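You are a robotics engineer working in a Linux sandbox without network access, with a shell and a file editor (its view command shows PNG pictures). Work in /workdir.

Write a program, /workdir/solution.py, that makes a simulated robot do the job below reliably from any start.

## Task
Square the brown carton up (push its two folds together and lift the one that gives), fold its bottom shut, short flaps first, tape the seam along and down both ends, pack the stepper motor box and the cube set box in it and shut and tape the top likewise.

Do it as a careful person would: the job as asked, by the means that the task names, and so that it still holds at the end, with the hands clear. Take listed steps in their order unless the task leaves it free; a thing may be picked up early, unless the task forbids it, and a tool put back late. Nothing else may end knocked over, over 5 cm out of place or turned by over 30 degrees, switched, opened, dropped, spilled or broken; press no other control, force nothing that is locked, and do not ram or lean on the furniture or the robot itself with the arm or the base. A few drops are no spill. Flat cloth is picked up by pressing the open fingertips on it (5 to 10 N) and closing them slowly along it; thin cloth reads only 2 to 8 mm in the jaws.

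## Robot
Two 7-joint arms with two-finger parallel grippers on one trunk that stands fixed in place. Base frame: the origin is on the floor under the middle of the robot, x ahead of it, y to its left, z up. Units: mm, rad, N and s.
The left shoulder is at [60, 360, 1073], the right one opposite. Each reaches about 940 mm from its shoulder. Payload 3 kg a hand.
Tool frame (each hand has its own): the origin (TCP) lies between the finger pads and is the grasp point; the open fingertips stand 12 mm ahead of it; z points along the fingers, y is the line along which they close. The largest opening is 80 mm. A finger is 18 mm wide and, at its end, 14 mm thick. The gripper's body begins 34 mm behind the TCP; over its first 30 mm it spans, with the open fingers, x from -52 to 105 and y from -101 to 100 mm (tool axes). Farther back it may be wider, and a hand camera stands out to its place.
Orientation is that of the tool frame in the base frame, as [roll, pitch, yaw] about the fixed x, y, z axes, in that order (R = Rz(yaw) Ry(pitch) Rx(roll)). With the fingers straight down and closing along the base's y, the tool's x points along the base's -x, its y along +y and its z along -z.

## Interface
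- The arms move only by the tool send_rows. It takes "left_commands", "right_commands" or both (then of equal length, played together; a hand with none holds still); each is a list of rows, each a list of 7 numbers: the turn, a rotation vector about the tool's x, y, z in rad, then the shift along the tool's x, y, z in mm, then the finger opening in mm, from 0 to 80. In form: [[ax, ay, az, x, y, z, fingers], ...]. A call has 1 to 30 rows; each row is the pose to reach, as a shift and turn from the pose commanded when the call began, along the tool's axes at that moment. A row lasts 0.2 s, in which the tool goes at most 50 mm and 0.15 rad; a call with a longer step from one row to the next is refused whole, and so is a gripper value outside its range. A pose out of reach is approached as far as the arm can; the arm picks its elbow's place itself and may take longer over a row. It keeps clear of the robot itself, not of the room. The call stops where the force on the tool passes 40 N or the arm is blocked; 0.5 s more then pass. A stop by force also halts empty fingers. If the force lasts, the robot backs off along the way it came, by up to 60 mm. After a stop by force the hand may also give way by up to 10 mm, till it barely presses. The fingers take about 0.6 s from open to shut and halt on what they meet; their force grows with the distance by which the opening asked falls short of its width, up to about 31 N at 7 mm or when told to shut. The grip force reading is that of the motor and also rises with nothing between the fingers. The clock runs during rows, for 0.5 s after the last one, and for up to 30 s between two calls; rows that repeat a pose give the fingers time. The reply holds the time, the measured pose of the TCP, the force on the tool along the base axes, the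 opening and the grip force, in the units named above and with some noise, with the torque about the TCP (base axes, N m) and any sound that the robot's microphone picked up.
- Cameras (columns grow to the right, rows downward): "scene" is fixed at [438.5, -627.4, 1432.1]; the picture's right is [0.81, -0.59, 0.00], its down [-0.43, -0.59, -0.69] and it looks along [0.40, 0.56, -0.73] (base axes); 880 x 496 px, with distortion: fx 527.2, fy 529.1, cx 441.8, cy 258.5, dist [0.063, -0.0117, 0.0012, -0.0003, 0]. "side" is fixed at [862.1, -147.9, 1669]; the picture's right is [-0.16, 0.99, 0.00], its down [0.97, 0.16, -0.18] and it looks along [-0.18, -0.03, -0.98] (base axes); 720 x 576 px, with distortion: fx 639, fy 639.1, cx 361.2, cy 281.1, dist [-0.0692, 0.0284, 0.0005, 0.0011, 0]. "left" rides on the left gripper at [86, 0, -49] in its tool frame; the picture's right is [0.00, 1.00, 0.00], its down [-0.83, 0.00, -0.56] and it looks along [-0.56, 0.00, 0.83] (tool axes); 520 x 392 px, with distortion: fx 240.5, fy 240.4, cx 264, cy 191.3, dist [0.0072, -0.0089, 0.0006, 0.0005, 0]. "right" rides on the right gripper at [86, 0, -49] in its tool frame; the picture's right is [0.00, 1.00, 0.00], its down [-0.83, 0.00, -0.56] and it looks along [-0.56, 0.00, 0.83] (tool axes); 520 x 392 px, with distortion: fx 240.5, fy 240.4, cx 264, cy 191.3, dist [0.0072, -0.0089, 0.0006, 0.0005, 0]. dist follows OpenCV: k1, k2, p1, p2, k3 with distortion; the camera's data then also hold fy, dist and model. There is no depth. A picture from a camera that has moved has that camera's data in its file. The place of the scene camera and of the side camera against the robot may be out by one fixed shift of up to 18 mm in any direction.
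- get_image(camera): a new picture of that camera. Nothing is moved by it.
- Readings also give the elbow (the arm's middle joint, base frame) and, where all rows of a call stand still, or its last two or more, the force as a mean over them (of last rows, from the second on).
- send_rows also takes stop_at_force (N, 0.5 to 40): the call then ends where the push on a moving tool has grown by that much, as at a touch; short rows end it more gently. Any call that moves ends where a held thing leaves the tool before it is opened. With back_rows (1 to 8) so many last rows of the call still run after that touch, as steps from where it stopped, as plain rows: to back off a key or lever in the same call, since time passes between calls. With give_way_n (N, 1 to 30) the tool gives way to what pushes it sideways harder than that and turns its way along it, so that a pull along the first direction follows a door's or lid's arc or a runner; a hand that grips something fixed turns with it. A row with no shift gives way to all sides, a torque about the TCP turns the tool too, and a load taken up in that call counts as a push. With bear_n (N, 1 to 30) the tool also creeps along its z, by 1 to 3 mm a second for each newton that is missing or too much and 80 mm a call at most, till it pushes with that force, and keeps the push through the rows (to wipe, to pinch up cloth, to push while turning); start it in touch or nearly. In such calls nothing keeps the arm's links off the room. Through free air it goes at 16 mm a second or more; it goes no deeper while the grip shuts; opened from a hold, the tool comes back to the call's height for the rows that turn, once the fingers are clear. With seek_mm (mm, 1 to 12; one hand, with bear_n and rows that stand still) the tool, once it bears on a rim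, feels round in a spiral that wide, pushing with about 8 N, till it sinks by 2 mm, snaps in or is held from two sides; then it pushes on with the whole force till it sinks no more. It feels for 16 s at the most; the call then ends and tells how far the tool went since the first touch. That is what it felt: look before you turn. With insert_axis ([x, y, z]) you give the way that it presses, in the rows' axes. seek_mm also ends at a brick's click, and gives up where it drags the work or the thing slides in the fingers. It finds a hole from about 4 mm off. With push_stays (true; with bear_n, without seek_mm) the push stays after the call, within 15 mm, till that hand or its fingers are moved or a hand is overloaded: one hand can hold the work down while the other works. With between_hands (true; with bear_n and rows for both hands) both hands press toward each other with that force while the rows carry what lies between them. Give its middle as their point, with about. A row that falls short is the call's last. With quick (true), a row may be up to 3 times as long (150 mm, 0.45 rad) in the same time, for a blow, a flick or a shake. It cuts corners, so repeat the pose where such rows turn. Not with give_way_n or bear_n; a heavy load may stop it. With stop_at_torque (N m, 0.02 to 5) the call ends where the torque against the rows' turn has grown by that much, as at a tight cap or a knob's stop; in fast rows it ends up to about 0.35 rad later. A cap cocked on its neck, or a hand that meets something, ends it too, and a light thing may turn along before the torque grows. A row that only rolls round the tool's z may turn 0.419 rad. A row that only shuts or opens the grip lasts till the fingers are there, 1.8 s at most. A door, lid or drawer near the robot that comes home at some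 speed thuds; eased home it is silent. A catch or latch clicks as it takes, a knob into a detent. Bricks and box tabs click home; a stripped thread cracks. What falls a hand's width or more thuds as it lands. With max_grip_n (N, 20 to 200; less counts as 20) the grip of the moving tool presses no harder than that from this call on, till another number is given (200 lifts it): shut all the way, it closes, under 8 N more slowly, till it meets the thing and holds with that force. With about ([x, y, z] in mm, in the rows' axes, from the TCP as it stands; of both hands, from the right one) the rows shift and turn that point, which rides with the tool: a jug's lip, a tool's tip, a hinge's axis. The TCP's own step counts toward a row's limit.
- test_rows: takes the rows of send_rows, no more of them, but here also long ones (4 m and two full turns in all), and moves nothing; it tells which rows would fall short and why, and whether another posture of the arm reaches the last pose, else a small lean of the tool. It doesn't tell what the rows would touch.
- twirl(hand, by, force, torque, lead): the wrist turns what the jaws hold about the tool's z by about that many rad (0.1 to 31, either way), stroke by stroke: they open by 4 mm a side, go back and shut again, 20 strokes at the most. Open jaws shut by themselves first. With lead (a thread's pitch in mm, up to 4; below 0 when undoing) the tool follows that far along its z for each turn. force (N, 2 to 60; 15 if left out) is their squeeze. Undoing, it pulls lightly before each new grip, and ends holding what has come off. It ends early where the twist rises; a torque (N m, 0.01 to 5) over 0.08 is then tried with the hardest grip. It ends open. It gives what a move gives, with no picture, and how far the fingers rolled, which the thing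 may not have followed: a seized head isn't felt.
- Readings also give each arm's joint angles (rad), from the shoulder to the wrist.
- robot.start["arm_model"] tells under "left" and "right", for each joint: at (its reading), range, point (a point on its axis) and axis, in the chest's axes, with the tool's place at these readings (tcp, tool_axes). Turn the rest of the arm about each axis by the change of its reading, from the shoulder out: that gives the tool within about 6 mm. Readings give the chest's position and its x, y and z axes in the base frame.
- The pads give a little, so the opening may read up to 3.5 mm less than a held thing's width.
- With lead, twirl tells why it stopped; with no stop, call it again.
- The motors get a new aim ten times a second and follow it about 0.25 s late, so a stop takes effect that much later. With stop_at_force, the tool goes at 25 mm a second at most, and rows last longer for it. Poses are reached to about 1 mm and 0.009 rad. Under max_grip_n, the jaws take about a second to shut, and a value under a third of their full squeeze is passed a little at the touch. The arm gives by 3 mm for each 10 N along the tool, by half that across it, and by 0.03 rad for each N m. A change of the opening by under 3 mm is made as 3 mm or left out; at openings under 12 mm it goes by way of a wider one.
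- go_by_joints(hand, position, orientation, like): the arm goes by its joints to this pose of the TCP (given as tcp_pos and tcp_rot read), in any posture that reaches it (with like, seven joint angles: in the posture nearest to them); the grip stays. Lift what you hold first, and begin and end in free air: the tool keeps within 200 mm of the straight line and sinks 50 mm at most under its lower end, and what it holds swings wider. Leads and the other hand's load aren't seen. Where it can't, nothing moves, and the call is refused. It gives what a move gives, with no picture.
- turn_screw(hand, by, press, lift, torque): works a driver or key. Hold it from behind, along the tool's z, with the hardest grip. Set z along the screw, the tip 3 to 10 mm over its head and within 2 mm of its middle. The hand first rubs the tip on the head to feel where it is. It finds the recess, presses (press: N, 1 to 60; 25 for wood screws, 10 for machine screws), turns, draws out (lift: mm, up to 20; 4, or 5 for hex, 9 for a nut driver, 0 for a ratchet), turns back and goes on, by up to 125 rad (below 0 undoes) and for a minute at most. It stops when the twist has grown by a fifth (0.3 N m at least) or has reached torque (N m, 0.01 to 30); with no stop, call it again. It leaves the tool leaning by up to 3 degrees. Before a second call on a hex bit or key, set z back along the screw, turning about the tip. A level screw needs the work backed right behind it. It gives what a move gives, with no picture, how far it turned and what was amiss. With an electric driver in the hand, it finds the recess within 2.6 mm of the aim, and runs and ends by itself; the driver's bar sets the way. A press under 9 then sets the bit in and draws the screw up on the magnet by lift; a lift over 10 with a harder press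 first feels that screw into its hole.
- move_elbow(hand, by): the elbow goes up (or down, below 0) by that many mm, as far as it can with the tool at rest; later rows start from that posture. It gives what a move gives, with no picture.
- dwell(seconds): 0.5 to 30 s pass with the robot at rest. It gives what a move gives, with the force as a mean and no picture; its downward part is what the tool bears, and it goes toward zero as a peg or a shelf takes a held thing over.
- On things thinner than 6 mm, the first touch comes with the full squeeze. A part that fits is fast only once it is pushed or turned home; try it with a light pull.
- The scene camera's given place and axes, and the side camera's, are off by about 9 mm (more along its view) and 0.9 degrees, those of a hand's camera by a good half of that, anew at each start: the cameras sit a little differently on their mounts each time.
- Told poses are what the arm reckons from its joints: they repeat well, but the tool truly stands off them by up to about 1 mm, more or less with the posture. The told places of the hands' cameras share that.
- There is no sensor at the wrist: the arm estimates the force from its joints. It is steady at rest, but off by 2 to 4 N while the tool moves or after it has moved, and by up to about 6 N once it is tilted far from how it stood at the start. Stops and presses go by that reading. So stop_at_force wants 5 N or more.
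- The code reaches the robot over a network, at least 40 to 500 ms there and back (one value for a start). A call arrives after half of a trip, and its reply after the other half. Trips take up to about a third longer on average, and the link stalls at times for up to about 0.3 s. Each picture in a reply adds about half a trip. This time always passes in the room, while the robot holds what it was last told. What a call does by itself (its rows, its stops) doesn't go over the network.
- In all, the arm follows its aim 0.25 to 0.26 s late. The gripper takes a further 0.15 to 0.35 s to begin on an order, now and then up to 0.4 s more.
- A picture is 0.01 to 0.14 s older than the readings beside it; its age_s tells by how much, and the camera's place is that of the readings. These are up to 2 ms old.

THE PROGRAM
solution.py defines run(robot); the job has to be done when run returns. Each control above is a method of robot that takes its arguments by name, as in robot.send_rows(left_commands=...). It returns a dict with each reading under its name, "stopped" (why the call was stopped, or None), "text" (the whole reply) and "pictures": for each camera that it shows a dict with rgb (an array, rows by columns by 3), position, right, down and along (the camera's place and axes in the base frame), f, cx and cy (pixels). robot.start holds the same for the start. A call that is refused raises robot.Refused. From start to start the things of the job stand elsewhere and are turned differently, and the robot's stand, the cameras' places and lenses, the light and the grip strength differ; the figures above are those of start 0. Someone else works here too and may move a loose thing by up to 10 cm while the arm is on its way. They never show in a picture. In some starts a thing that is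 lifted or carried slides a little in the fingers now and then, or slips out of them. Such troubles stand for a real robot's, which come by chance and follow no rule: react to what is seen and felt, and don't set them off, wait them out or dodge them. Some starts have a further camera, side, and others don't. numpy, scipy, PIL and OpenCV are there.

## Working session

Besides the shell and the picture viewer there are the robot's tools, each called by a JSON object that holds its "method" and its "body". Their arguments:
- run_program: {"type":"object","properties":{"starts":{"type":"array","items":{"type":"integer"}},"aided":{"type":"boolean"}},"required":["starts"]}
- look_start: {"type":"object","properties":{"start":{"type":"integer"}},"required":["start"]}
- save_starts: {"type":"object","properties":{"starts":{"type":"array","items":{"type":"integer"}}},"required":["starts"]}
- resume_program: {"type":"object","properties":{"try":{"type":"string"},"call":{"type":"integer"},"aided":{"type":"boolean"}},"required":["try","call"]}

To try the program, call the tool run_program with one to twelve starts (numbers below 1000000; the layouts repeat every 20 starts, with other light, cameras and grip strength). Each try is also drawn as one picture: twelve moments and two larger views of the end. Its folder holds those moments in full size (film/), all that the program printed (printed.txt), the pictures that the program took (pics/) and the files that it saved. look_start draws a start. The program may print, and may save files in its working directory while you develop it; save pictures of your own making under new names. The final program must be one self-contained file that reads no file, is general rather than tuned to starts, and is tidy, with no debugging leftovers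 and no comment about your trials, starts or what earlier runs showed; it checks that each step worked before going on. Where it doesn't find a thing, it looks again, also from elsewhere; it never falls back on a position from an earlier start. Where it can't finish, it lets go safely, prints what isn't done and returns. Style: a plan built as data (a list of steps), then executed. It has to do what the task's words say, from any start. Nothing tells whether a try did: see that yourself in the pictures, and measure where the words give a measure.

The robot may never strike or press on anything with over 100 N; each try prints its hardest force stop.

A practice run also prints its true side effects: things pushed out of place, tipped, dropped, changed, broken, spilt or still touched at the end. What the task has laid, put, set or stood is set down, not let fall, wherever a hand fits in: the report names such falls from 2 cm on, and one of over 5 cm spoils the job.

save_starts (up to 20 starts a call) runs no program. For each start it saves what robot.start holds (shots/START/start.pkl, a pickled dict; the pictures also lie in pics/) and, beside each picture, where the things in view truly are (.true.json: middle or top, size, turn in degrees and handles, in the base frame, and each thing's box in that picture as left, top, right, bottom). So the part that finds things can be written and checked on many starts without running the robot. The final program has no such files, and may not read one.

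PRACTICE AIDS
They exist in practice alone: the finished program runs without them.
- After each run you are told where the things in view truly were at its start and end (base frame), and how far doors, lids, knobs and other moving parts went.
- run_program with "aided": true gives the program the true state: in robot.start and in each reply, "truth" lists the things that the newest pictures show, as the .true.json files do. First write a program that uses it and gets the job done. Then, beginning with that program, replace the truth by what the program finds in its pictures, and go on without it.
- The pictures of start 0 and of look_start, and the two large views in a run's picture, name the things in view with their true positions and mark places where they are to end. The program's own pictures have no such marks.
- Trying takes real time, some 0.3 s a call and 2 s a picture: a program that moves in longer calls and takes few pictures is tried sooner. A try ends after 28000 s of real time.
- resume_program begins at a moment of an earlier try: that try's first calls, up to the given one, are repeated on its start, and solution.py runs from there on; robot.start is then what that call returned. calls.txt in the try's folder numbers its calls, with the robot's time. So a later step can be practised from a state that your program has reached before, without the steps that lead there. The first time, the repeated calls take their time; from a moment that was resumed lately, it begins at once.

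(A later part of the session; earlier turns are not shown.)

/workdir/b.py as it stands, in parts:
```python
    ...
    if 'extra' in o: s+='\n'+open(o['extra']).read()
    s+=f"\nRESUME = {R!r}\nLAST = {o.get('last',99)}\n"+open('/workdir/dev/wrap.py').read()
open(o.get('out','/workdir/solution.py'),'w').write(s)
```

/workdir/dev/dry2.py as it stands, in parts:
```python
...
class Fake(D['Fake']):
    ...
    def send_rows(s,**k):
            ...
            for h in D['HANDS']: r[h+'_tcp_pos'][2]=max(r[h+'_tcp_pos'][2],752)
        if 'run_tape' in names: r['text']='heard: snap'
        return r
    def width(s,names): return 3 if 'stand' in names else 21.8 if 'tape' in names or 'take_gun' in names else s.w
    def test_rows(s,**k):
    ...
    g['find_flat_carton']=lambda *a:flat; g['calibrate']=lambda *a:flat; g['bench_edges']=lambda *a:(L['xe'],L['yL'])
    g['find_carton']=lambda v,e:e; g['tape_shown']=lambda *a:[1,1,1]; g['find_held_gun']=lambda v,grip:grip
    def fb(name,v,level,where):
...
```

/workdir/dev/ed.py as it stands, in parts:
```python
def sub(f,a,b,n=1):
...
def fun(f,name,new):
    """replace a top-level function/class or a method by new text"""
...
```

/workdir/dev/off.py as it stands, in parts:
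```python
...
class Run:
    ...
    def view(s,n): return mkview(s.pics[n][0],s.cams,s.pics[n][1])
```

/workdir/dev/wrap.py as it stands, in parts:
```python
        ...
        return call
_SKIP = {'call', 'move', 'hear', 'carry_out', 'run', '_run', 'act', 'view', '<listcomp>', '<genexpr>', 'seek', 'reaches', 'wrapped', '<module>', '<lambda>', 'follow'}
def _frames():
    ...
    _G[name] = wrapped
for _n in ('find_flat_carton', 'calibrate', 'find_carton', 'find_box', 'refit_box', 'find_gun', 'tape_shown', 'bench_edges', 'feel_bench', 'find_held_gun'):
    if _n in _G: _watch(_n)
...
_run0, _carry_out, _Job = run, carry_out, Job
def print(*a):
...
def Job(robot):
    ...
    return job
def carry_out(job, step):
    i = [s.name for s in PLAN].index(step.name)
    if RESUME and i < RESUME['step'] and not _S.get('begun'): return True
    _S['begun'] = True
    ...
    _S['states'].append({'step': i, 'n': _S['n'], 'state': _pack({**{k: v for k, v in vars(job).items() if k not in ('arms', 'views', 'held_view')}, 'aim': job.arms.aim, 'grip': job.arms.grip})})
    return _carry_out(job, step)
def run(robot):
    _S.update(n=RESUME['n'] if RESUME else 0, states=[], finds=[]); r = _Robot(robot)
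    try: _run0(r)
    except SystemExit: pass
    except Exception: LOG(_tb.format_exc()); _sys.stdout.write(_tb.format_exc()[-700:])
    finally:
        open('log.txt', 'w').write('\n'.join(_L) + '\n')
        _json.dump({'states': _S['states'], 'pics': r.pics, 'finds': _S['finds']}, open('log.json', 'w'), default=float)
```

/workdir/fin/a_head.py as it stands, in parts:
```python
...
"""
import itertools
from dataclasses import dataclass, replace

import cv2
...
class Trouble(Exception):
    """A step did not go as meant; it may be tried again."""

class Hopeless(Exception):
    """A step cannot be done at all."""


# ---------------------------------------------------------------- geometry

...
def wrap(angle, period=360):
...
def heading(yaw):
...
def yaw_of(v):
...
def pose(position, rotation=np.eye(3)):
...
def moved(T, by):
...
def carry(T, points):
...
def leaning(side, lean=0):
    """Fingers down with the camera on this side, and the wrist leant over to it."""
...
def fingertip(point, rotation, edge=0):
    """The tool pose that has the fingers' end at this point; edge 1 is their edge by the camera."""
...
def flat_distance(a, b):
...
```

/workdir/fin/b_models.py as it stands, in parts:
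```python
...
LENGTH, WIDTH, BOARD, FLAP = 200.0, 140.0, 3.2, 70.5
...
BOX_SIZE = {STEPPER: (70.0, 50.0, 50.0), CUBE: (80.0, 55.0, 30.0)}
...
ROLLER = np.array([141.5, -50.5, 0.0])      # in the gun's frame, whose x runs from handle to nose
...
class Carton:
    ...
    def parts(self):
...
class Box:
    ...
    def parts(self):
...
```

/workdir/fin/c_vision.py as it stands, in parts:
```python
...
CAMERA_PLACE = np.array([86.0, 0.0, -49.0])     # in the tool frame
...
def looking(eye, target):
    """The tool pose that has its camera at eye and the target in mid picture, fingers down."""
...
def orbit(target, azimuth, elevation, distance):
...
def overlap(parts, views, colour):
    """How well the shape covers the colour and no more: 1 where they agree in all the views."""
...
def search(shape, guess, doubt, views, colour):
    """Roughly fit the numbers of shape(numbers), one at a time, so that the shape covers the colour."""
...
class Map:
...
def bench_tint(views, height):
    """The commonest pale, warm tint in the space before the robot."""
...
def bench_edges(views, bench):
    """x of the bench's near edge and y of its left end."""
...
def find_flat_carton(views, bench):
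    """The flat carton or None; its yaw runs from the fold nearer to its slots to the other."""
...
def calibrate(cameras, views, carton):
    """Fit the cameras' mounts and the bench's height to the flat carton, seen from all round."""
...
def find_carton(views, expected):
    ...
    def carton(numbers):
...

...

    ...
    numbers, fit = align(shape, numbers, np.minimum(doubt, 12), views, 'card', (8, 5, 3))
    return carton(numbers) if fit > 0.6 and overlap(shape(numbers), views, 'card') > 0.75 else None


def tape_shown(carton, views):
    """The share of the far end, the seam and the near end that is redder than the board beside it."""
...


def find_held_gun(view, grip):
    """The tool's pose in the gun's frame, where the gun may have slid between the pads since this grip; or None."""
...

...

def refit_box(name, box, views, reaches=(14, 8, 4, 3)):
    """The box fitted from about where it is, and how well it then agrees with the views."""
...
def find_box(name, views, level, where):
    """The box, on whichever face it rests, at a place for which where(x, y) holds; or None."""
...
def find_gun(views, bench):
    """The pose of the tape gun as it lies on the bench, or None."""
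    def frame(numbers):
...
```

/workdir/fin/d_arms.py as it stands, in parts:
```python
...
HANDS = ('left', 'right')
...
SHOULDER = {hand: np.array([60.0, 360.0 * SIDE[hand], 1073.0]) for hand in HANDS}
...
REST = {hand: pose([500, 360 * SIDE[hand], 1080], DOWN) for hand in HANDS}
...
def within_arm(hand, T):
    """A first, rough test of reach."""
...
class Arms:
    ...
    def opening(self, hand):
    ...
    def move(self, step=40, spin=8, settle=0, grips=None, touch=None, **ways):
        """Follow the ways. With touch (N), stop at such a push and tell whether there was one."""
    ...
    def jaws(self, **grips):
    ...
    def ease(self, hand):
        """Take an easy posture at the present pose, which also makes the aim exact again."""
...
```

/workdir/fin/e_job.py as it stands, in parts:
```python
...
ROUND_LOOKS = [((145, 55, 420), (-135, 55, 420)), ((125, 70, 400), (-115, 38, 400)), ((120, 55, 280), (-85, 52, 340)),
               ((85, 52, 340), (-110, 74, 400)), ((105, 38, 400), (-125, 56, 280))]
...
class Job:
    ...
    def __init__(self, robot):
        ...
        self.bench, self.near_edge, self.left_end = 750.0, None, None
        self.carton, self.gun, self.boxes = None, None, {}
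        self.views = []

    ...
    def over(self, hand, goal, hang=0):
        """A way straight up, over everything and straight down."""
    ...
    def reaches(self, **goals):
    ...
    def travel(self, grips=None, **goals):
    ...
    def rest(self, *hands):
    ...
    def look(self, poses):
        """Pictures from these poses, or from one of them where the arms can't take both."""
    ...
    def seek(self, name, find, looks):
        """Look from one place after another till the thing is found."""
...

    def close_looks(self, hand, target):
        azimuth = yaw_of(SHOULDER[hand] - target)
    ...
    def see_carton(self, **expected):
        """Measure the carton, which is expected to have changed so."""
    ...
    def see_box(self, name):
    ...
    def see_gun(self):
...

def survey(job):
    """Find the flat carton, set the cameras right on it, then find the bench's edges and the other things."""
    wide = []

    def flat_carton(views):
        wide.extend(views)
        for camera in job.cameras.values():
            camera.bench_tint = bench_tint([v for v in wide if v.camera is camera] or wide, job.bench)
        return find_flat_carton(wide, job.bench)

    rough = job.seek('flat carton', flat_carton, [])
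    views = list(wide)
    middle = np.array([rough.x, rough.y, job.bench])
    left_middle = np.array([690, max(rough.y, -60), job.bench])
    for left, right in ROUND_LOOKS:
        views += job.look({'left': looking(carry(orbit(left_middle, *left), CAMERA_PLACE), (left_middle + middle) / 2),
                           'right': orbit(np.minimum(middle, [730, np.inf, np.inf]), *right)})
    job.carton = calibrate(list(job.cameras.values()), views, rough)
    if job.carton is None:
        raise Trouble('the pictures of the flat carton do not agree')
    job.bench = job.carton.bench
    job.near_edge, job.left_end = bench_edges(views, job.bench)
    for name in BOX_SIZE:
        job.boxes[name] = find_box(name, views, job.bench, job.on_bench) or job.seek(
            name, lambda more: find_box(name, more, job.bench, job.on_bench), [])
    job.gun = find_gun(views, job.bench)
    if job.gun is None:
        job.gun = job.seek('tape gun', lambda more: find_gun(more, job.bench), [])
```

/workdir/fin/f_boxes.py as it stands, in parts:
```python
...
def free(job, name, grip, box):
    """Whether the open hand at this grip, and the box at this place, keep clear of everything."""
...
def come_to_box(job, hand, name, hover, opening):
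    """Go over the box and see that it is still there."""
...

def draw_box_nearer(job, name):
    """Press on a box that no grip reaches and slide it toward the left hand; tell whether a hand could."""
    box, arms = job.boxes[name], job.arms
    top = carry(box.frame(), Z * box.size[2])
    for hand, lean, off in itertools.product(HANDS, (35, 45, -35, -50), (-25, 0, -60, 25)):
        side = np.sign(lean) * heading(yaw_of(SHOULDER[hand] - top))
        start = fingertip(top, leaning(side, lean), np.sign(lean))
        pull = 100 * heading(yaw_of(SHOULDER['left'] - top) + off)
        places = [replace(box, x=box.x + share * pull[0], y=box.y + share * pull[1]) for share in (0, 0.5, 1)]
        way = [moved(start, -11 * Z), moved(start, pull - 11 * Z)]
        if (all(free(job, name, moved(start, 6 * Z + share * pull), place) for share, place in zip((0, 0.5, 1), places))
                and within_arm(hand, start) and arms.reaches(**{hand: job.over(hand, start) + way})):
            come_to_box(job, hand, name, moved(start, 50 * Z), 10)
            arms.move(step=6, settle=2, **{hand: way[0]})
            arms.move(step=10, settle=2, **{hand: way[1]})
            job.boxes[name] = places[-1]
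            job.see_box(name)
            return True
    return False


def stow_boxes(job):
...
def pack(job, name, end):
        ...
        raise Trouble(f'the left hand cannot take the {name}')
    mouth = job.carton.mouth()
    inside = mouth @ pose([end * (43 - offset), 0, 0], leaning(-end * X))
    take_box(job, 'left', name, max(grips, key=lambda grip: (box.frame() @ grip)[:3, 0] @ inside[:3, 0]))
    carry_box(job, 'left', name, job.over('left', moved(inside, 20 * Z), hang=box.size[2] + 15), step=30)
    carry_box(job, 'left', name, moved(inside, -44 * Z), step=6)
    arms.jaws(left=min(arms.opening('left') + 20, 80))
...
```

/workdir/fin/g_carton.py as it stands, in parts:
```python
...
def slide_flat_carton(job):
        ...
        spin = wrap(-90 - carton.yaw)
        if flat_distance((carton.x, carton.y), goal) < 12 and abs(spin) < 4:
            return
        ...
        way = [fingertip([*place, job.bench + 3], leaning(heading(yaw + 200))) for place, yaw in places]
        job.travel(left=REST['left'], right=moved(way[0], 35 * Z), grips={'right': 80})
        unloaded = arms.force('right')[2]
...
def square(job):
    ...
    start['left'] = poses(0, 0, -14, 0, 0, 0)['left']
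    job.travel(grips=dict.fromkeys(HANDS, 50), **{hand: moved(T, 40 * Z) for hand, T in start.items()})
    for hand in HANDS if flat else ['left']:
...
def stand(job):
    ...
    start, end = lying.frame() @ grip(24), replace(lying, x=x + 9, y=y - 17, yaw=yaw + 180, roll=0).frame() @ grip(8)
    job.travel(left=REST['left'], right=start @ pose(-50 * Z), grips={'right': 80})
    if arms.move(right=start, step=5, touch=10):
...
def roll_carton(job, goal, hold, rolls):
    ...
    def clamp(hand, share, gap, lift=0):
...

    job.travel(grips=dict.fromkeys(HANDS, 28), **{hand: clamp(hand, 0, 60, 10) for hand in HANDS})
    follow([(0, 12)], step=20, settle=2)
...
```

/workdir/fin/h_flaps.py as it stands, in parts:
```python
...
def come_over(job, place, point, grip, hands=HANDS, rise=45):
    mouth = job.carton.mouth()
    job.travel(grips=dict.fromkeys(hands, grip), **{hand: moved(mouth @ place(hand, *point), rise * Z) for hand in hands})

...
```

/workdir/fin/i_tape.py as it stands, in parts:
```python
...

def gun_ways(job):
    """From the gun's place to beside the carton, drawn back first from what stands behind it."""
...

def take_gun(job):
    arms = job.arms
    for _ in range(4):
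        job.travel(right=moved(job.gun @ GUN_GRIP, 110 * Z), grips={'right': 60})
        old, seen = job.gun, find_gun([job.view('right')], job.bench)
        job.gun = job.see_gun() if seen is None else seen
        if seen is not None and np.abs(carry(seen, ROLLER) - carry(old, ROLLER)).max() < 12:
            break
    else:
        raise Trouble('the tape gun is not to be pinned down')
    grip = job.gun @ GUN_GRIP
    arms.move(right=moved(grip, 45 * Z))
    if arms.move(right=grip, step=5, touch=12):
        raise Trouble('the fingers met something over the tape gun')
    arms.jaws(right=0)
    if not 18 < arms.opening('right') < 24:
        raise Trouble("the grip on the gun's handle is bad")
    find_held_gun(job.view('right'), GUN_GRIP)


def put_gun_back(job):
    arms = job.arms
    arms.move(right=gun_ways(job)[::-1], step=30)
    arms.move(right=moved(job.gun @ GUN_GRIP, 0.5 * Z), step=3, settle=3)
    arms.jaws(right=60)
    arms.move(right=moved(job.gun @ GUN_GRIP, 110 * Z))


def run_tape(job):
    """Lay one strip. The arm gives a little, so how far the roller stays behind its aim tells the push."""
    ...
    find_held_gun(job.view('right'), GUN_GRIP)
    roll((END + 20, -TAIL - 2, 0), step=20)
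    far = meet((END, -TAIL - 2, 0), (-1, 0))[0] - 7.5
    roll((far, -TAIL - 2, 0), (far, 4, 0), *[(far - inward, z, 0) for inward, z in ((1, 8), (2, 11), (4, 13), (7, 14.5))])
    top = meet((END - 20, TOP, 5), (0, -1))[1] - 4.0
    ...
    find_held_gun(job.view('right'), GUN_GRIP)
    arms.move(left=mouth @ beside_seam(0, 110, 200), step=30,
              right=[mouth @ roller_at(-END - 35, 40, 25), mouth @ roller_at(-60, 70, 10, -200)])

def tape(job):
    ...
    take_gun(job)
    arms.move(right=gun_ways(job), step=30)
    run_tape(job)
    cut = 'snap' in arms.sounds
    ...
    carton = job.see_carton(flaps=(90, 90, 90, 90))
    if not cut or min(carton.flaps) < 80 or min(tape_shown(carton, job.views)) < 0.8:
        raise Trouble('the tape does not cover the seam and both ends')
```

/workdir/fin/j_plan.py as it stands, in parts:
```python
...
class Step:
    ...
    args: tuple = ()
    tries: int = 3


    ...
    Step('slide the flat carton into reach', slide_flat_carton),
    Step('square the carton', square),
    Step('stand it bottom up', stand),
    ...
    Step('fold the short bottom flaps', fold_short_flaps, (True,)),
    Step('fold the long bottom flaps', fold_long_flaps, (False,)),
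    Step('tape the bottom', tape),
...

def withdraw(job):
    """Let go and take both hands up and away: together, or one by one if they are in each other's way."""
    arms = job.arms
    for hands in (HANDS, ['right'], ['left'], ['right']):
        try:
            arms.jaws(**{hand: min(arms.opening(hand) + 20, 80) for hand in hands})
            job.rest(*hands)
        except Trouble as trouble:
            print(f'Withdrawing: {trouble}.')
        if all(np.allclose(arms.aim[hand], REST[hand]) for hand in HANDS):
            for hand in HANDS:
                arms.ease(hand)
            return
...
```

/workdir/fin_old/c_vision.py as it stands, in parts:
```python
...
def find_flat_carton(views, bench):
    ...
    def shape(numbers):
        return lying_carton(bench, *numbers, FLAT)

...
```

```bash
cd /workdir && cat > tmp/e1.py <<'E'
exec(open('/workdir/dev/ed.py').read())
import re
sub('a_head','''class Hopeless(Exception):
    """A step cannot be done at all."""


''','')
sub('a_head','import itertools\n','import itertools\nfrom collections import Counter\n')
s=open('/workdir/fin/c_vision.py').read()
a=s.index('def find_held_gun'); b=s.index('def refit_box'); open('/workdir/fin/c_vision.py','w').write(s[:a]+s[b:])
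sub('c_vision',"fit > 0.6 and overlap(shape(numbers), views, 'card') > 0.75","fit > 0.55 and overlap(shape(numbers), views, 'card') > 0.65")
sub('c_vision','def tape_shown','''def carton_shift(carton, views):
    """How far, at its ends, the views show the carton to have been moved."""
    def shape(numbers):
        return replace(carton, x=numbers[0], y=numbers[1], yaw=numbers[2]).parts()

    guess = np.array([carton.x, carton.y, carton.yaw])
    shift = search(shape, guess, np.array([30, 30, 10]), views, 'card') - guess
    return np.hypot(*shift[:2]) + abs(np.radians(shift[2])) * LENGTH / 2


def tape_shown''')
sub('e_job','''        self.carton, self.gun, self.boxes = None, None, {}
''','''        self.carton, self.gun, self.gun_home, self.boxes = None, None, None, {}
''')
sub('e_job','''    def close_looks(''','''    def come_to_carton(self, grips, **goals):
        """Go near the carton and see that it is still there."""
        self.travel(grips=grips, **goals)
        if carton_shift(self.carton, [self.view(hand) for hand in goals]) > 1500:
            raise Trouble('the carton is not where it was')

    def close_looks(''')
fun('e_job','survey','''
def survey(job):
    """Find the flat carton and the gun, set the cameras right on the carton, then find the bench's edges and the boxes."""
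    views = []

    def flat_carton(more):
        views.extend(more)
        for camera in job.cameras.values():
            camera.bench_tint = bench_tint([v for v in views if v.camera is camera] or views, job.bench)
        return find_flat_carton(views, job.bench)

    def in_views(name, find):
        found = find(views)
        return job.seek(name, find, []) if found is None else found

    rough = job.seek('flat carton', flat_carton, [])
    job.gun = in_views('tape gun', lambda some: find_gun(some, job.bench))
    if flat_distance(job.gun[:3, 3], SHOULDER['right']) > 950:
        raise Trouble('the tape gun lies out of reach')
    middle = np.array([rough.x, rough.y, job.bench])
    left_middle = np.array([690, max(rough.y, -60), job.bench])
    for left, right in ROUND_LOOKS:
        views += job.look({'left': looking(carry(orbit(left_middle, *left), CAMERA_PLACE), (left_middle + middle) / 2),
                           'right': orbit(np.minimum(middle, [730, np.inf, np.inf]), *right)})
    job.carton = calibrate(list(job.cameras.values()), views, rough)
    if job.carton is None:
        raise Trouble('the pictures of the flat carton do not agree')
    job.bench = job.carton.bench
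    job.near_edge, job.left_end = bench_edges(views, job.bench)
    for name in BOX_SIZE:
        job.boxes[name] = in_views(name, lambda some: find_box(name, some, job.bench, job.on_bench))
''')
fun('f_boxes','draw_box_nearer','''
def draw_box_nearer(job, name):
    """Press on a box that no grip reaches and slide it toward the left hand; tell whether a hand could."""
    box, arms = job.boxes[name], job.arms
    top = carry(box.frame(), Z * box.size[2])
    for lean, inset, hand, off in itertools.product((35, 44), (0, 10, 20), HANDS, (-25, 0, -60, 25)):
        side = heading(yaw_of(SHOULDER[hand] - top))
        start = fingertip(top + inset * side, leaning(side, lean), 1)
        pull = 100 * heading(yaw_of(SHOULDER['left'] - top) + off)
        places = [replace(box, x=box.x + share * pull[0], y=box.y + share * pull[1]) for share in (0, 0.5, 1)]
        way = [moved(start, -8 * Z), moved(start, pull - 8 * Z)]
        if (all(free(job, name, moved(start, 6 * Z + share * pull), place) for share, place in zip((0, 0.5, 1), places))
                and within_arm(hand, start) and arms.reaches(**{hand: job.over(hand, start) + way})):
            come_to_box(job, hand, name, moved(start, 50 * Z), 0)
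            arms.move(step=6, settle=2, **{hand: way[0]})
            arms.move(step=10, settle=2, **{hand: way[1]})
            job.boxes[name] = places[-1]
            job.see_box(name)
            return True
    return False
''')
sub('f_boxes','moved(inside, -44 * Z)','moved(inside, -39 * Z)')
sub('g_carton',"job.travel(left=REST['left'], right=moved(way[0], 35 * Z), grips={'right': 80})","job.rest('left')\n        job.come_to_carton({'right': 80}, right=moved(way[0], 35 * Z))")
sub('g_carton',"job.travel(grips=dict.fromkeys(HANDS, 50), **{hand: moved(T, 40 * Z) for hand, T in start.items()})","job.come_to_carton(dict.fromkeys(HANDS, 50), **{hand: moved(T, 40 * Z) for hand, T in start.items()})")
sub('g_carton',"job.travel(left=REST['left'], right=start @ pose(-50 * Z), grips={'right': 80})","job.rest('left')\n    job.come_to_carton({'right': 80}, right=start @ pose(-50 * Z))")
sub('g_carton',"job.travel(grips=dict.fromkeys(HANDS, 28), **{hand: clamp(hand, 0, 60, 10) for hand in HANDS})","job.come_to_carton(dict.fromkeys(HANDS, 28), **{hand: clamp(hand, 0, 60, 10) for hand in HANDS})")
sub('h_flaps',"job.travel(grips=dict.fromkeys(hands, grip), **{hand: moved(mouth @ place(hand, *point), rise * Z) for hand in hands})","job.come_to_carton(dict.fromkeys(hands, grip), **{hand: moved(mouth @ place(hand, *point), rise * Z) for hand in hands})")
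sub('i_tape',"    find_held_gun(job.view('right'), GUN_GRIP)\n","",0)
fun('i_tape','gun_ways','''
def gun_ways(job, gun):
    """From this place of the gun to beside the carton, drawn back first from what stands behind it."""
    grip, mouth = gun @ GUN_GRIP, job.carton.mouth()
    back = pose([650, min(grip[1, 3], job.carton.y - 370), job.bench + 260], grip[:3, :3])
    return [moved(grip, 15 * Z), moved(grip, 90 * Z), back, mouth @ roller_at(60, 70, 0, -200)]
''')
fun('i_tape','take_gun','''
def take_gun(job):
    """Take the gun by its handle and bring it beside the carton."""
    arms = job.arms
    job.travel(right=moved(job.gun @ GUN_GRIP, 110 * Z), grips={'right': 60})
    seen = find_gun([job.view('right')], job.bench)
    if seen is None or np.abs(carry(seen, ROLLER) - carry(job.gun, ROLLER)).max() > 15:
        raise Trouble('the tape gun is not where it was')
    job.gun, grip = seen, seen @ GUN_GRIP
    arms.move(right=moved(grip, 45 * Z))
    if arms.move(right=grip, step=5, touch=12):
        raise Trouble('the fingers met something over the tape gun')
    arms.jaws(right=0)
    if not 18 < arms.opening('right') < 24:
        raise Trouble("the grip on the gun's handle is bad")
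    if job.gun_home is None:
        job.gun_home = seen
    arms.move(right=gun_ways(job, seen), step=30)
''')
fun('i_tape','put_gun_back','''
def put_gun_back(job):
    arms, grip = job.arms, job.gun_home @ GUN_GRIP
    arms.move(right=gun_ways(job, job.gun_home)[::-1], step=30)
    arms.move(right=moved(grip, 0.5 * Z), step=3, settle=3)
    arms.jaws(right=60)
    job.gun, job.gun_home = job.gun_home, None
    arms.move(right=moved(grip, 110 * Z))
''')
sub('i_tape',"""    roll((END + 20, -TAIL - 2, 0), step=20)
    far = meet((END, -TAIL - 2, 0), (-1, 0))[0] - 7.5
    roll((far, -TAIL - 2, 0), (far, 4, 0), *[""","""    roll((END + 20, -TAIL, 0), step=20)
    far = meet((END, -TAIL, 0), (-1, 0))[0] - 8.5
    roll((far, -TAIL, 0))
    roll((far, 4, 0), *[""")
sub('i_tape',"""    arms.move(left=mouth @ beside_seam(0, 110, 200), step=30,
              right=[mouth @ roller_at(-END - 35, 40, 25), mouth @ roller_at(-60, 70, 10, -200)])""","""    arms.move(left=mouth @ beside_seam(0, 12), step=8)
    arms.move(left=mouth @ beside_seam(0, 110, 200), step=30,
              right=[mouth @ roller_at(-END - 35, 40, 25), mouth @ roller_at(-60, 70, 10, -200)])""")
sub('i_tape',"""    mouth = job.carton.mouth()
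    job.travel(left=mouth @ on_seam(-75, 75), right=REST['right'], grips={'left': 46})
""","""    mouth = job.carton.mouth()
    job.see_gun()
    job.come_to_carton({'left': 46}, left=mouth @ on_seam(-75, 75))
""")
sub('i_tape',"""    arms.move(right=gun_ways(job), step=30)
    run_tape""","    run_tape")
sub('i_tape',"min(carton.flaps) < 80 or min(tape_shown(carton, job.views)) < 0.8","min(carton.flaps) < 76 or min(tape_shown(carton, job.views)) < 0.85")
fun('j_plan','withdraw','''
def withdraw(job):
    """Put the gun back if it is in hand, let go, and take the hands up and away: together, or else one by one."""
    arms = job.arms
    if job.gun_home is not None and arms.grip['right'] == 0 and arms.opening('right') > 15:
        attempt('taking the gun away', take_gun_away, job)
    for hands in (HANDS, ['right'], ['left'], ['right']):
        if attempt('letting go', let_go, job, hands) and all(np.allclose(arms.aim[h], REST[h]) for h in HANDS):
            for hand in HANDS:
                arms.ease(hand)
            return
''')
fun('j_plan','carry_out','''
def carry_out(job, step, again):
    """Do a step; if it is done again, the carton may have shifted."""
    if again and job.carton:
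        job.see_carton()
    step.act(job, *step.args)
''')
sub('j_plan','def withdraw','''def attempt(name, act, *args):
    """Tell whether this went well, and print what went wrong if not."""
    try:
        act(*args)
    except Trouble as trouble:
        print(f'Trouble ({name}): {trouble}.')
        return False
    return True


def let_go(job, hands):
    job.arms.jaws(**{hand: min(job.arms.opening(hand) + 20, 80) for hand in hands})
    job.rest(*hands)


def withdraw''')
fun('j_plan','run','''
def run(robot):
    job, index, failures, done = Job(robot), 0, Counter(), True
    while index < len(PLAN):
        step = PLAN[index]
        done = attempt(step.name, carry_out, job, step, not done)
        if done:
            index += 1
            continue
        withdraw(job)
        failures[step] += 1
        if failures[step] == step.tries:
            print('Not done: ' + '; '.join(left.name for left in PLAN[index:]) + '.')
            return
        index -= step.back
    withdraw(job)
    print('The carton is packed, shut and taped.')
''')
sub('j_plan','''    tries: int = 3
''','''    tries: int = 4
    back: int = 0       # how many of the steps before it are repeated if it goes wrong
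''')
sub('j_plan',"Step('square the carton', square)","Step('square the carton', square, back=1)")
sub('j_plan',"fold_long_flaps, (False,))","fold_long_flaps, (False,), back=2)")
sub('i_tape','def run_tape','''def take_gun_away(job):
    """From wherever the taping was broken off."""
    arms, middle = job.arms, job.carton.mouth()[:3, 3]
    job.rest('left')
    now = arms.aim['right']
    if flat_distance(now[:3, 3], job.gun[:3, 3]) > 100:
        clear = moved(now, 20 * heading(yaw_of(now[:3, 3] - middle)))
        arms.move(right=[clear, moved(clear, max(middle[2] + 230 - now[2, 3], 30) * Z)], step=15)
    else:
        arms.move(right=gun_ways(job, job.gun)[1:], step=30)
    put_gun_back(job)


def run_tape''')
sub('/workdir/dev/wrap.py',"'find_held_gun'","'carton_shift'")
sub('/workdir/dev/wrap.py',"""def carry_out(job, step):""","def carry_out(job, step, again):")
sub('/workdir/dev/wrap.py',"i < RESUME['step'] and not _S.get('begun'): return True","i < RESUME['step'] and not _S.get('begun'): return")
sub('/workdir/dev/wrap.py',"return _carry_out(job, step)","return _carry_out(job, step, again)")
sub('/workdir/dev/wrap.py',"'carry_out', 'run',","'carry_out', 'attempt', 'run',")
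sub('/workdir/dev/dry2.py',"g['find_held_gun']=lambda v,grip:grip","g['carton_shift']=lambda *a:0")
E
python tmp/e1.py && sed -n 1,200p fin/j_plan.py | tail -75 && time python dev/dry2.py 15 2>&1 | tail -30
```

```text
    args: tuple = ()
    tries: int = 4
    back: int = 0       # how many of the steps before it are repeated if it goes wrong


PLAN = [
    Step('find the things', survey),
    Step('move the boxes out of the way', stow_boxes, tries=6),
    Step('slide the flat carton into reach', slide_flat_carton),
    Step('square the carton', square, back=1),
    Step('stand it bottom up', stand),
    Step('spread the long bottom flaps', spread_long_flaps),
    Step('fold the short bottom flaps', fold_short_flaps, (True,)),
    Step('fold the long bottom flaps', fold_long_flaps, (False,), back=2),
    Step('tape the bottom', tape),
    Step('turn the carton over', turn_over),
    Step('spread the long top flaps', spread_long_flaps),
    Step('pack the stepper motor box', pack, (STEPPER, -1), tries=6),
    Step('pack the cube set box', pack, (CUBE, 1), tries=6),
    Step('fold the short top flaps', fold_short_flaps, (False,)),
    Step('fold the long top flaps', fold_long_flaps, (True,)),
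    Step('tape the top', tape),
]


def attempt(name, act, *args):
    """Tell whether this went well, and print what went wrong if not."""
    try:
        act(*args)
    except Trouble as trouble:
        print(f'Trouble ({name}): {trouble}.')
        return False
    return True


def let_go(job, hands):
    job.arms.jaws(**{hand: min(job.arms.opening(hand) + 20, 80) for hand in hands})
    job.rest(*hands)


def withdraw(job):
    """Put the gun back if it is in hand, let go, and take the hands up and away: together, or else one by one."""
    arms = job.arms
    if job.gun_home is not None and arms.grip['right'] == 0 and arms.opening('right') > 15:
        attempt('taking the gun away', take_gun_away, job)
    for hands in (HANDS, ['right'], ['left'], ['right']):
        if attempt('letting go', let_go, job, hands) and all(np.allclose(arms.aim[h], REST[h]) for h in HANDS):
            for hand in HANDS:
                arms.ease(hand)
            return


def carry_out(job, step, again):
    """Do a step; if it is done again, the carton may have shifted."""
    if again and job.carton:
        job.see_carton()
    step.act(job, *step.args)


def run(robot):
    job, index, failures, done = Job(robot), 0, Counter(), True
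    while index < len(PLAN):
        step = PLAN[index]
        done = attempt(step.name, carry_out, job, step, not done)
        if done:
            index += 1
            continue
        withdraw(job)
        failures[step] += 1
        if failures[step] == step.tries:
            print('Not done: ' + '; '.join(left.name for left in PLAN[index:]) + '.')
            return
        index -= step.back
    withdraw(job)
    print('The carton is packed, shut and taped.')
=== layout 15
   take stepper motor box left [727. 267. 776.   0.  -0.   0.  88.]
   take cube set box left [ 793.  129.  761.   35.  -28.    0. -128.]
Trouble (tape the bottom): the roller does not meet the carton.
  joints left True [-0.   -0.33  0.    2.4   0.    1.07 -0.  ]
  joints right True [-0.   -0.33  0.    2.4   0.    1.07 -0.  ]
Trouble (tape the bottom): the roller does not meet the carton.
  joints left True [-0.   -0.33  0.    2.4   0.    1.07 -0.  ]
  joints right True [-0.   -0.33  0.    2.4   0.    1.07 -0.  ]
Trouble (tape the bottom): the roller does not meet the carton.
  joints left True [-0.   -0.33  0.    2.4   0.    1.07 -0.  ]
  joints right True [-0.   -0.33  0.    2.4   0.    1.07 -0.  ]
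Trouble (tape the bottom): the roller does not meet the carton.
  joints left True [-0.   -0.33  0.    2.4   0.    1.07 -0.  ]
  joints right True [-0.   -0.33  0.    2.4   0.    1.07 -0.  ]
Not done: tape the bottom; turn the carton over; spread the long top flaps; pack the stepper motor box; pack the cube set box; fold the short top flaps; fold the long top flaps; tape the top.
calls 280
real	0m4.820s
user	0m4.978s
sys	0m0.032s
```

```bash
cd /workdir && python - <<'E'
exec(open('/workdir/dev/ed.py').read())
sub('g_carton',"if flat_distance((carton.x, carton.y), goal) < 12 and abs(spin) < 4:","if carton.wall > 15 or flat_distance((carton.x, carton.y), goal) < 12 and abs(spin) < 4:")
E
python b.py
```

```text
(no output)
```

{"method": "run_program", "body": {"starts": [0,1,3,4,5,7,8,9,10,11,12,13], "aided": true}}

```text
start 0: the program ran to its end; ended at 1109 s after 432 calls; force stops 0; side effects: none; picture: runs/040_start0/film.png
truly, at the start (base frame, mm): brown carton middle [774.0, -180.0, 742.0], turned -122.0 degrees; stepper motor box middle [830.0, -15.0, 765.0], turned 98.0 degrees; brown carton inside top [740.0, -159.0, 813.0], turned -122.0 degrees; cube set box middle [712.0, 58.0, 755.0], turned 45.0 degrees; brown carton back bottom flap middle [631.0, -256.0, 751.0], turned to 0.0 degrees (shut 90.0, open 0.0); brown carton right bottom flap middle [618.0, -283.0, 744.0], turned to -0.0 degrees (shut 90.0, open 0.0); brown carton right wall middle [684.0, -324.0, 744.0], turned to 2.0 degrees (shut 90.0, open 0.0); brown carton back wall middle [700.0, -299.0, 751.0], turned to 178.0 degrees (shut 90.0, open 0.0); brown carton front bottom flap middle [705.0, -137.0, 742.0], turned to 0.0 degrees (shut 90.0, open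 0.0); brown carton left bottom flap middle [724.0, -113.0, 748.0], turned to 0.0 degrees (shut 90.0, open 0.0); brown carton right top flap middle [750.0, -365.0, 744.0], turned to -0.0 degrees (shut 90.0, open 0.0); brown carton back top flap middle [769.0, -342.0, 751.0], turned to 0.0 degrees (shut 90.0, open 0.0); brown carton left wall middle [790.0, -154.0, 748.0], turned to 2.0 degrees (shut 90.0, open 0.0); brown carton front top flap middle [843.0, -223.0, 742.0], turned to 0.0 degrees (shut 90.0, open 0.0); brown carton left top flap middle [855.0, -195.0, 748.0], turned to 0.0 degrees (shut 90.0, open 0.0)
truly, at the end (base frame, mm): brown carton middle [702.0, 4.0, 787.0], turned -14.0 degrees; stepper motor box middle [643.0, -62.0, 772.0], turned 166.0 degrees; brown carton inside top [684.0, -66.0, 748.0], turned -14.0 degrees; cube set box middle [726.0, -83.0, 762.0], turned -7.0 degrees; brown carton back top flap middle [681.0, -102.0, 833.0], turned to 90.1 degrees (shut 90.0, open 0.0); brown carton back wall middle [672.0, -137.0, 787.0], turned to 92.7 degrees (shut 90.0, open 0.0); brown carton left top flap middle [623.0, -49.0, 829.0], turned to 90.0 degrees (shut 90.0, open 0.0); brown carton left wall middle [588.0, -41.0, 787.0], turned to 87.3 degrees (shut 90.0, open 0.0); brown carton right top flap middle [751.0, -84.0, 829.0], turned to 90.0 degrees (shut 90.0, open 0.0)
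truly, parts that move: brown carton back bottom flap turns from 90 (shut) to 0 (open) degrees: 0 at the start, -54.7 to 90.5 on the way, 90 at the end; brown carton right bottom flap turns from 90 (shut) to 0 (open) degrees: -0 at the start, -0 to 157.2 on the way, 89.7 at the end; brown carton right wall turns from 90 (shut) to 0 (open) degrees: 2 at the start, 2 to 135 on the way, 87.3 at the end; brown carton back wall turns from 90 (shut) to 0 (open) degrees: 178 at the start, 45 to 178 on the way, 92.7 at the end; brown carton front bottom flap turns from 90 (shut) to 0 (open) degrees: 0 at the start, -52.4 to 90.4 on the way, 90 at the end; brown carton left bottom flap turns from 90 (shut) to 0 (open) degrees: 0 at the start, 0 to 153.1 on the way, 89.7 at the end; brown carton right top flap turns from 90 (shut) to 0 (open) degrees: -0 at the start, -0 to 117.5 on the way, 90 at the end; brown carton back top flap turns from 90 (shut) to 0 (open) degrees: 0 at the start, -75.8 to 91.1 on the way, 90.1 at the end
#207 Trouble (tape the bottom): the tape does not cover the seam and both ends.
#432 The carton is packed, shut and taped.

start 1: the program ran to its end; ended at 1036 s after 398 calls; force stops 1, the hardest at 40 N; side effects: none; picture: runs/040_start1/film.png
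truly, at the start (base frame, mm): brown carton middle [758.0, -189.0, 742.0], turned -104.0 degrees; stepper motor box middle [805.0, -9.0, 765.0], turned 178.0 degrees; brown carton inside top [719.0, -180.0, 813.0], turned -104.0 degrees; cube set box middle [835.0, 150.0, 755.0], turned 9.0 degrees; brown carton back bottom flap middle [646.0, -306.0, 751.0], turned to 0.0 degrees (shut 90.0, open 0.0); brown carton right bottom flap middle [643.0, -336.0, 744.0], turned to -0.0 degrees (shut 90.0, open 0.0); brown carton front bottom flap middle [679.0, -170.0, 742.0], turned to 0.0 degrees (shut 90.0, open 0.0); brown carton left bottom flap middle [690.0, -141.0, 748.0], turned to 0.0 degrees (shut 90.0, open 0.0); brown carton back wall middle [725.0, -325.0, 751.0], turned to 178.0 degrees (shut 90.0, open 0.0); brown carton right wall middle [718.0, -354.0, 744.0], turned to 2.0 degrees (shut 90.0, open 0.0); brown carton left wall middle [765.0, -160.0, 748.0], turned to 2.0 degrees (shut 90.0, open 0.0); brown carton back top flap middle [804.0, -344.0, 751.0], turned to 0.0 degrees (shut 90.0, open 0.0); brown carton right top flap middle [793.0, -372.0, 744.0], turned to -0.0 degrees (shut 90.0, open 0.0)
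truly, at the end (base frame, mm): brown carton middle [702.0, 5.0, 787.0], turned -14.0 degrees; stepper motor box middle [648.0, -59.0, 772.0], turned 166.0 degrees; brown carton inside top [685.0, -65.0, 748.0], turned -14.0 degrees; cube set box middle [727.0, -81.0, 762.0], turned -13.0 degrees; brown carton back top flap middle [682.0, -101.0, 833.0], turned to 90.1 degrees (shut 90.0, open 0.0); brown carton back wall middle [673.0, -136.0, 787.0], turned to 92.7 degrees (shut 90.0, open 0.0); brown carton left top flap middle [624.0, -48.0, 829.0], turned to 90.0 degrees (shut 90.0, open 0.0); brown carton left wall middle [589.0, -41.0, 787.0], turned to 87.3 degrees (shut 90.0, open 0.0)
truly, parts that move: brown carton back bottom flap turns from 90 (shut) to 0 (open) degrees: 0 at the start, -53.5 to 90.5 on the way, 90 at the end; brown carton right bottom flap turns from 90 (shut) to 0 (open) degrees: -0 at the start, -0 to 156.8 on the way, 89.7 at the end; brown carton front bottom flap turns from 90 (shut) to 0 (open) degrees: 0 at the start, -53.8 to 90.4 on the way, 90 at the end; brown carton left bottom flap turns from 90 (shut) to 0 (open) degrees: 0 at the start, 0 to 153 on the way, 89.7 at the end; brown carton back wall turns from 90 (shut) to 0 (open) degrees: 178 at the start, 45 to 178 on the way, 92.7 at the end; brown carton right wall turns from 90 (shut) to 0 (open) degrees: 2 at the start, 2 to 135 on the way, 87.3 at the end; brown carton left wall turns from 90 (shut) to 0 (open) degrees: 2 at the start, 2 to 135 on the way, 87.3 at the end; brown carton back top flap turns from 90 (shut) to 0 (open) degrees: 0 at the start, -69.9 to 91.2 on the way, 90.1 at the end
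#155 Trouble (tape the bottom): stopped in row 10 (right hand): the held thing left the tool.
#316 Trouble (fold the long top flaps): stopped in row 6 (right hand): the force on the tool passed its limit at 40 N (the readings are from after the stop).
#398 The carton is packed, shut and taped.

start 3: the program ran to its end; ended at 875 s after 411 calls; force stops 0; side effects: none; picture: runs/040_start3/film.png
truly, at the start (base frame, mm): brown carton middle [709.0, -204.0, 742.0], turned -66.0 degrees; stepper motor box middle [837.0, 6.0, 765.0], turned -178.0 degrees; brown carton inside top [673.0, -220.0, 813.0], turned -66.0 degrees; cube set box middle [739.0, -8.0, 755.0], turned -96.0 degrees; brown carton left bottom flap middle [626.0, -207.0, 748.0], turned to 0.0 degrees (shut 90.0, open 0.0); brown carton front bottom flap middle [635.0, -236.0, 742.0], turned to 0.0 degrees (shut 90.0, open 0.0); brown carton back bottom flap middle [691.0, -365.0, 751.0], turned to 0.0 degrees (shut 90.0, open 0.0); brown carton right bottom flap middle [706.0, -391.0, 744.0], turned to -0.0 degrees (shut 90.0, open 0.0); brown carton left wall middle [697.0, -176.0, 748.0], turned to 2.0 degrees (shut 90.0, open 0.0)
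truly, at the end (base frame, mm): brown carton middle [704.0, 9.0, 787.0], turned -15.0 degrees; stepper motor box middle [648.0, -57.0, 772.0], turned 164.0 degrees; brown carton inside top [685.0, -60.0, 748.0], turned -15.0 degrees; cube set box middle [723.0, -80.0, 762.0], turned 161.0 degrees; brown carton back top flap middle [681.0, -97.0, 833.0], turned to 90.1 degrees (shut 90.0, open 0.0); brown carton back wall middle [672.0, -131.0, 787.0], turned to 92.3 degrees (shut 90.0, open 0.0); brown carton left top flap middle [624.0, -43.0, 829.0], turned to 90.0 degrees (shut 90.0, open 0.0); brown carton left wall middle [590.0, -35.0, 787.0], turned to 87.7 degrees (shut 90.0, open 0.0)
truly, parts that move: brown carton left bottom flap turns from 90 (shut) to 0 (open) degrees: 0 at the start, 0 to 159.8 on the way, 89.7 at the end; brown carton front bottom flap turns from 90 (shut) to 0 (open) degrees: 0 at the start, -54.5 to 90.6 on the way, 90 at the end; brown carton back bottom flap turns from 90 (shut) to 0 (open) degrees: 0 at the start, -54.1 to 90.5 on the way, 90 at the end; brown carton right bottom flap turns from 90 (shut) to 0 (open) degrees: -0 at the start, -0 to 158.1 on the way, 89.7 at the end; brown carton left wall turns from 90 (shut) to 0 (open) degrees: 2 at the start, 2 to 135 on the way, 87.7 at the end; brown carton back wall turns from 90 (shut) to 0 (open) degrees: 178 at the start, 45 to 178 on the way, 92.3 at the end; brown carton right wall turns from 90 (shut) to 0 (open) degrees: 2 at the start, 2 to 135 on the way, 87.7 at the end; brown carton back top flap turns from 90 (shut) to 0 (open) degrees: 0 at the start, -71.4 to 91.2 on the way, 90.1 at the end
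#99 Trouble (slide the flat carton into reach): the carton does not slide into place.
#329 Trouble (fold the long top flaps): a pose is out of reach.
#411 The carton is packed, shut and taped.

start 4: the program ran to its end; ended at 809 s after 360 calls; force stops 0; side effects: none; picture: runs/040_start4/film.png
truly, at the start (base frame, mm): brown carton middle [761.0, -119.0, 742.0], turned -106.0 degrees; stepper motor box middle [909.0, 163.0, 765.0], turned 34.0 degrees; brown carton inside top [723.0, -108.0, 813.0], turned -106.0 degrees; cube set box middle [679.0, 76.0, 755.0], turned -87.0 degrees; brown carton back bottom flap middle [644.0, -231.0, 751.0], turned to 0.0 degrees (shut 90.0, open 0.0); brown carton right bottom flap middle [639.0, -261.0, 744.0], turned to -0.0 degrees (shut 90.0, open 0.0); brown carton back wall middle [722.0, -254.0, 751.0], turned to 178.0 degrees (shut 90.0, open 0.0); brown carton front bottom flap middle [683.0, -97.0, 742.0], turned to 0.0 degrees (shut 90.0, open 0.0); brown carton back top flap middle [800.0, -276.0, 751.0], turned to 0.0 degrees (shut 90.0, open 0.0); brown carton left bottom flap middle [695.0, -69.0, 748.0], turned to 0.0 degrees (shut 90.0, open 0.0); brown carton left wall middle [769.0, -91.0, 748.0], turned to 2.0 degrees (shut 90.0, open 0.0); red tape gun middle [804.0, -451.0, 769.0], turned 4.0 degrees; brown carton front top flap middle [839.0, -142.0, 742.0], turned to 0.0 degrees (shut 90.0, open 0.0); brown carton left top flap middle [843.0, -112.0, 748.0], turned to 0.0 degrees (shut 90.0, open 0.0)
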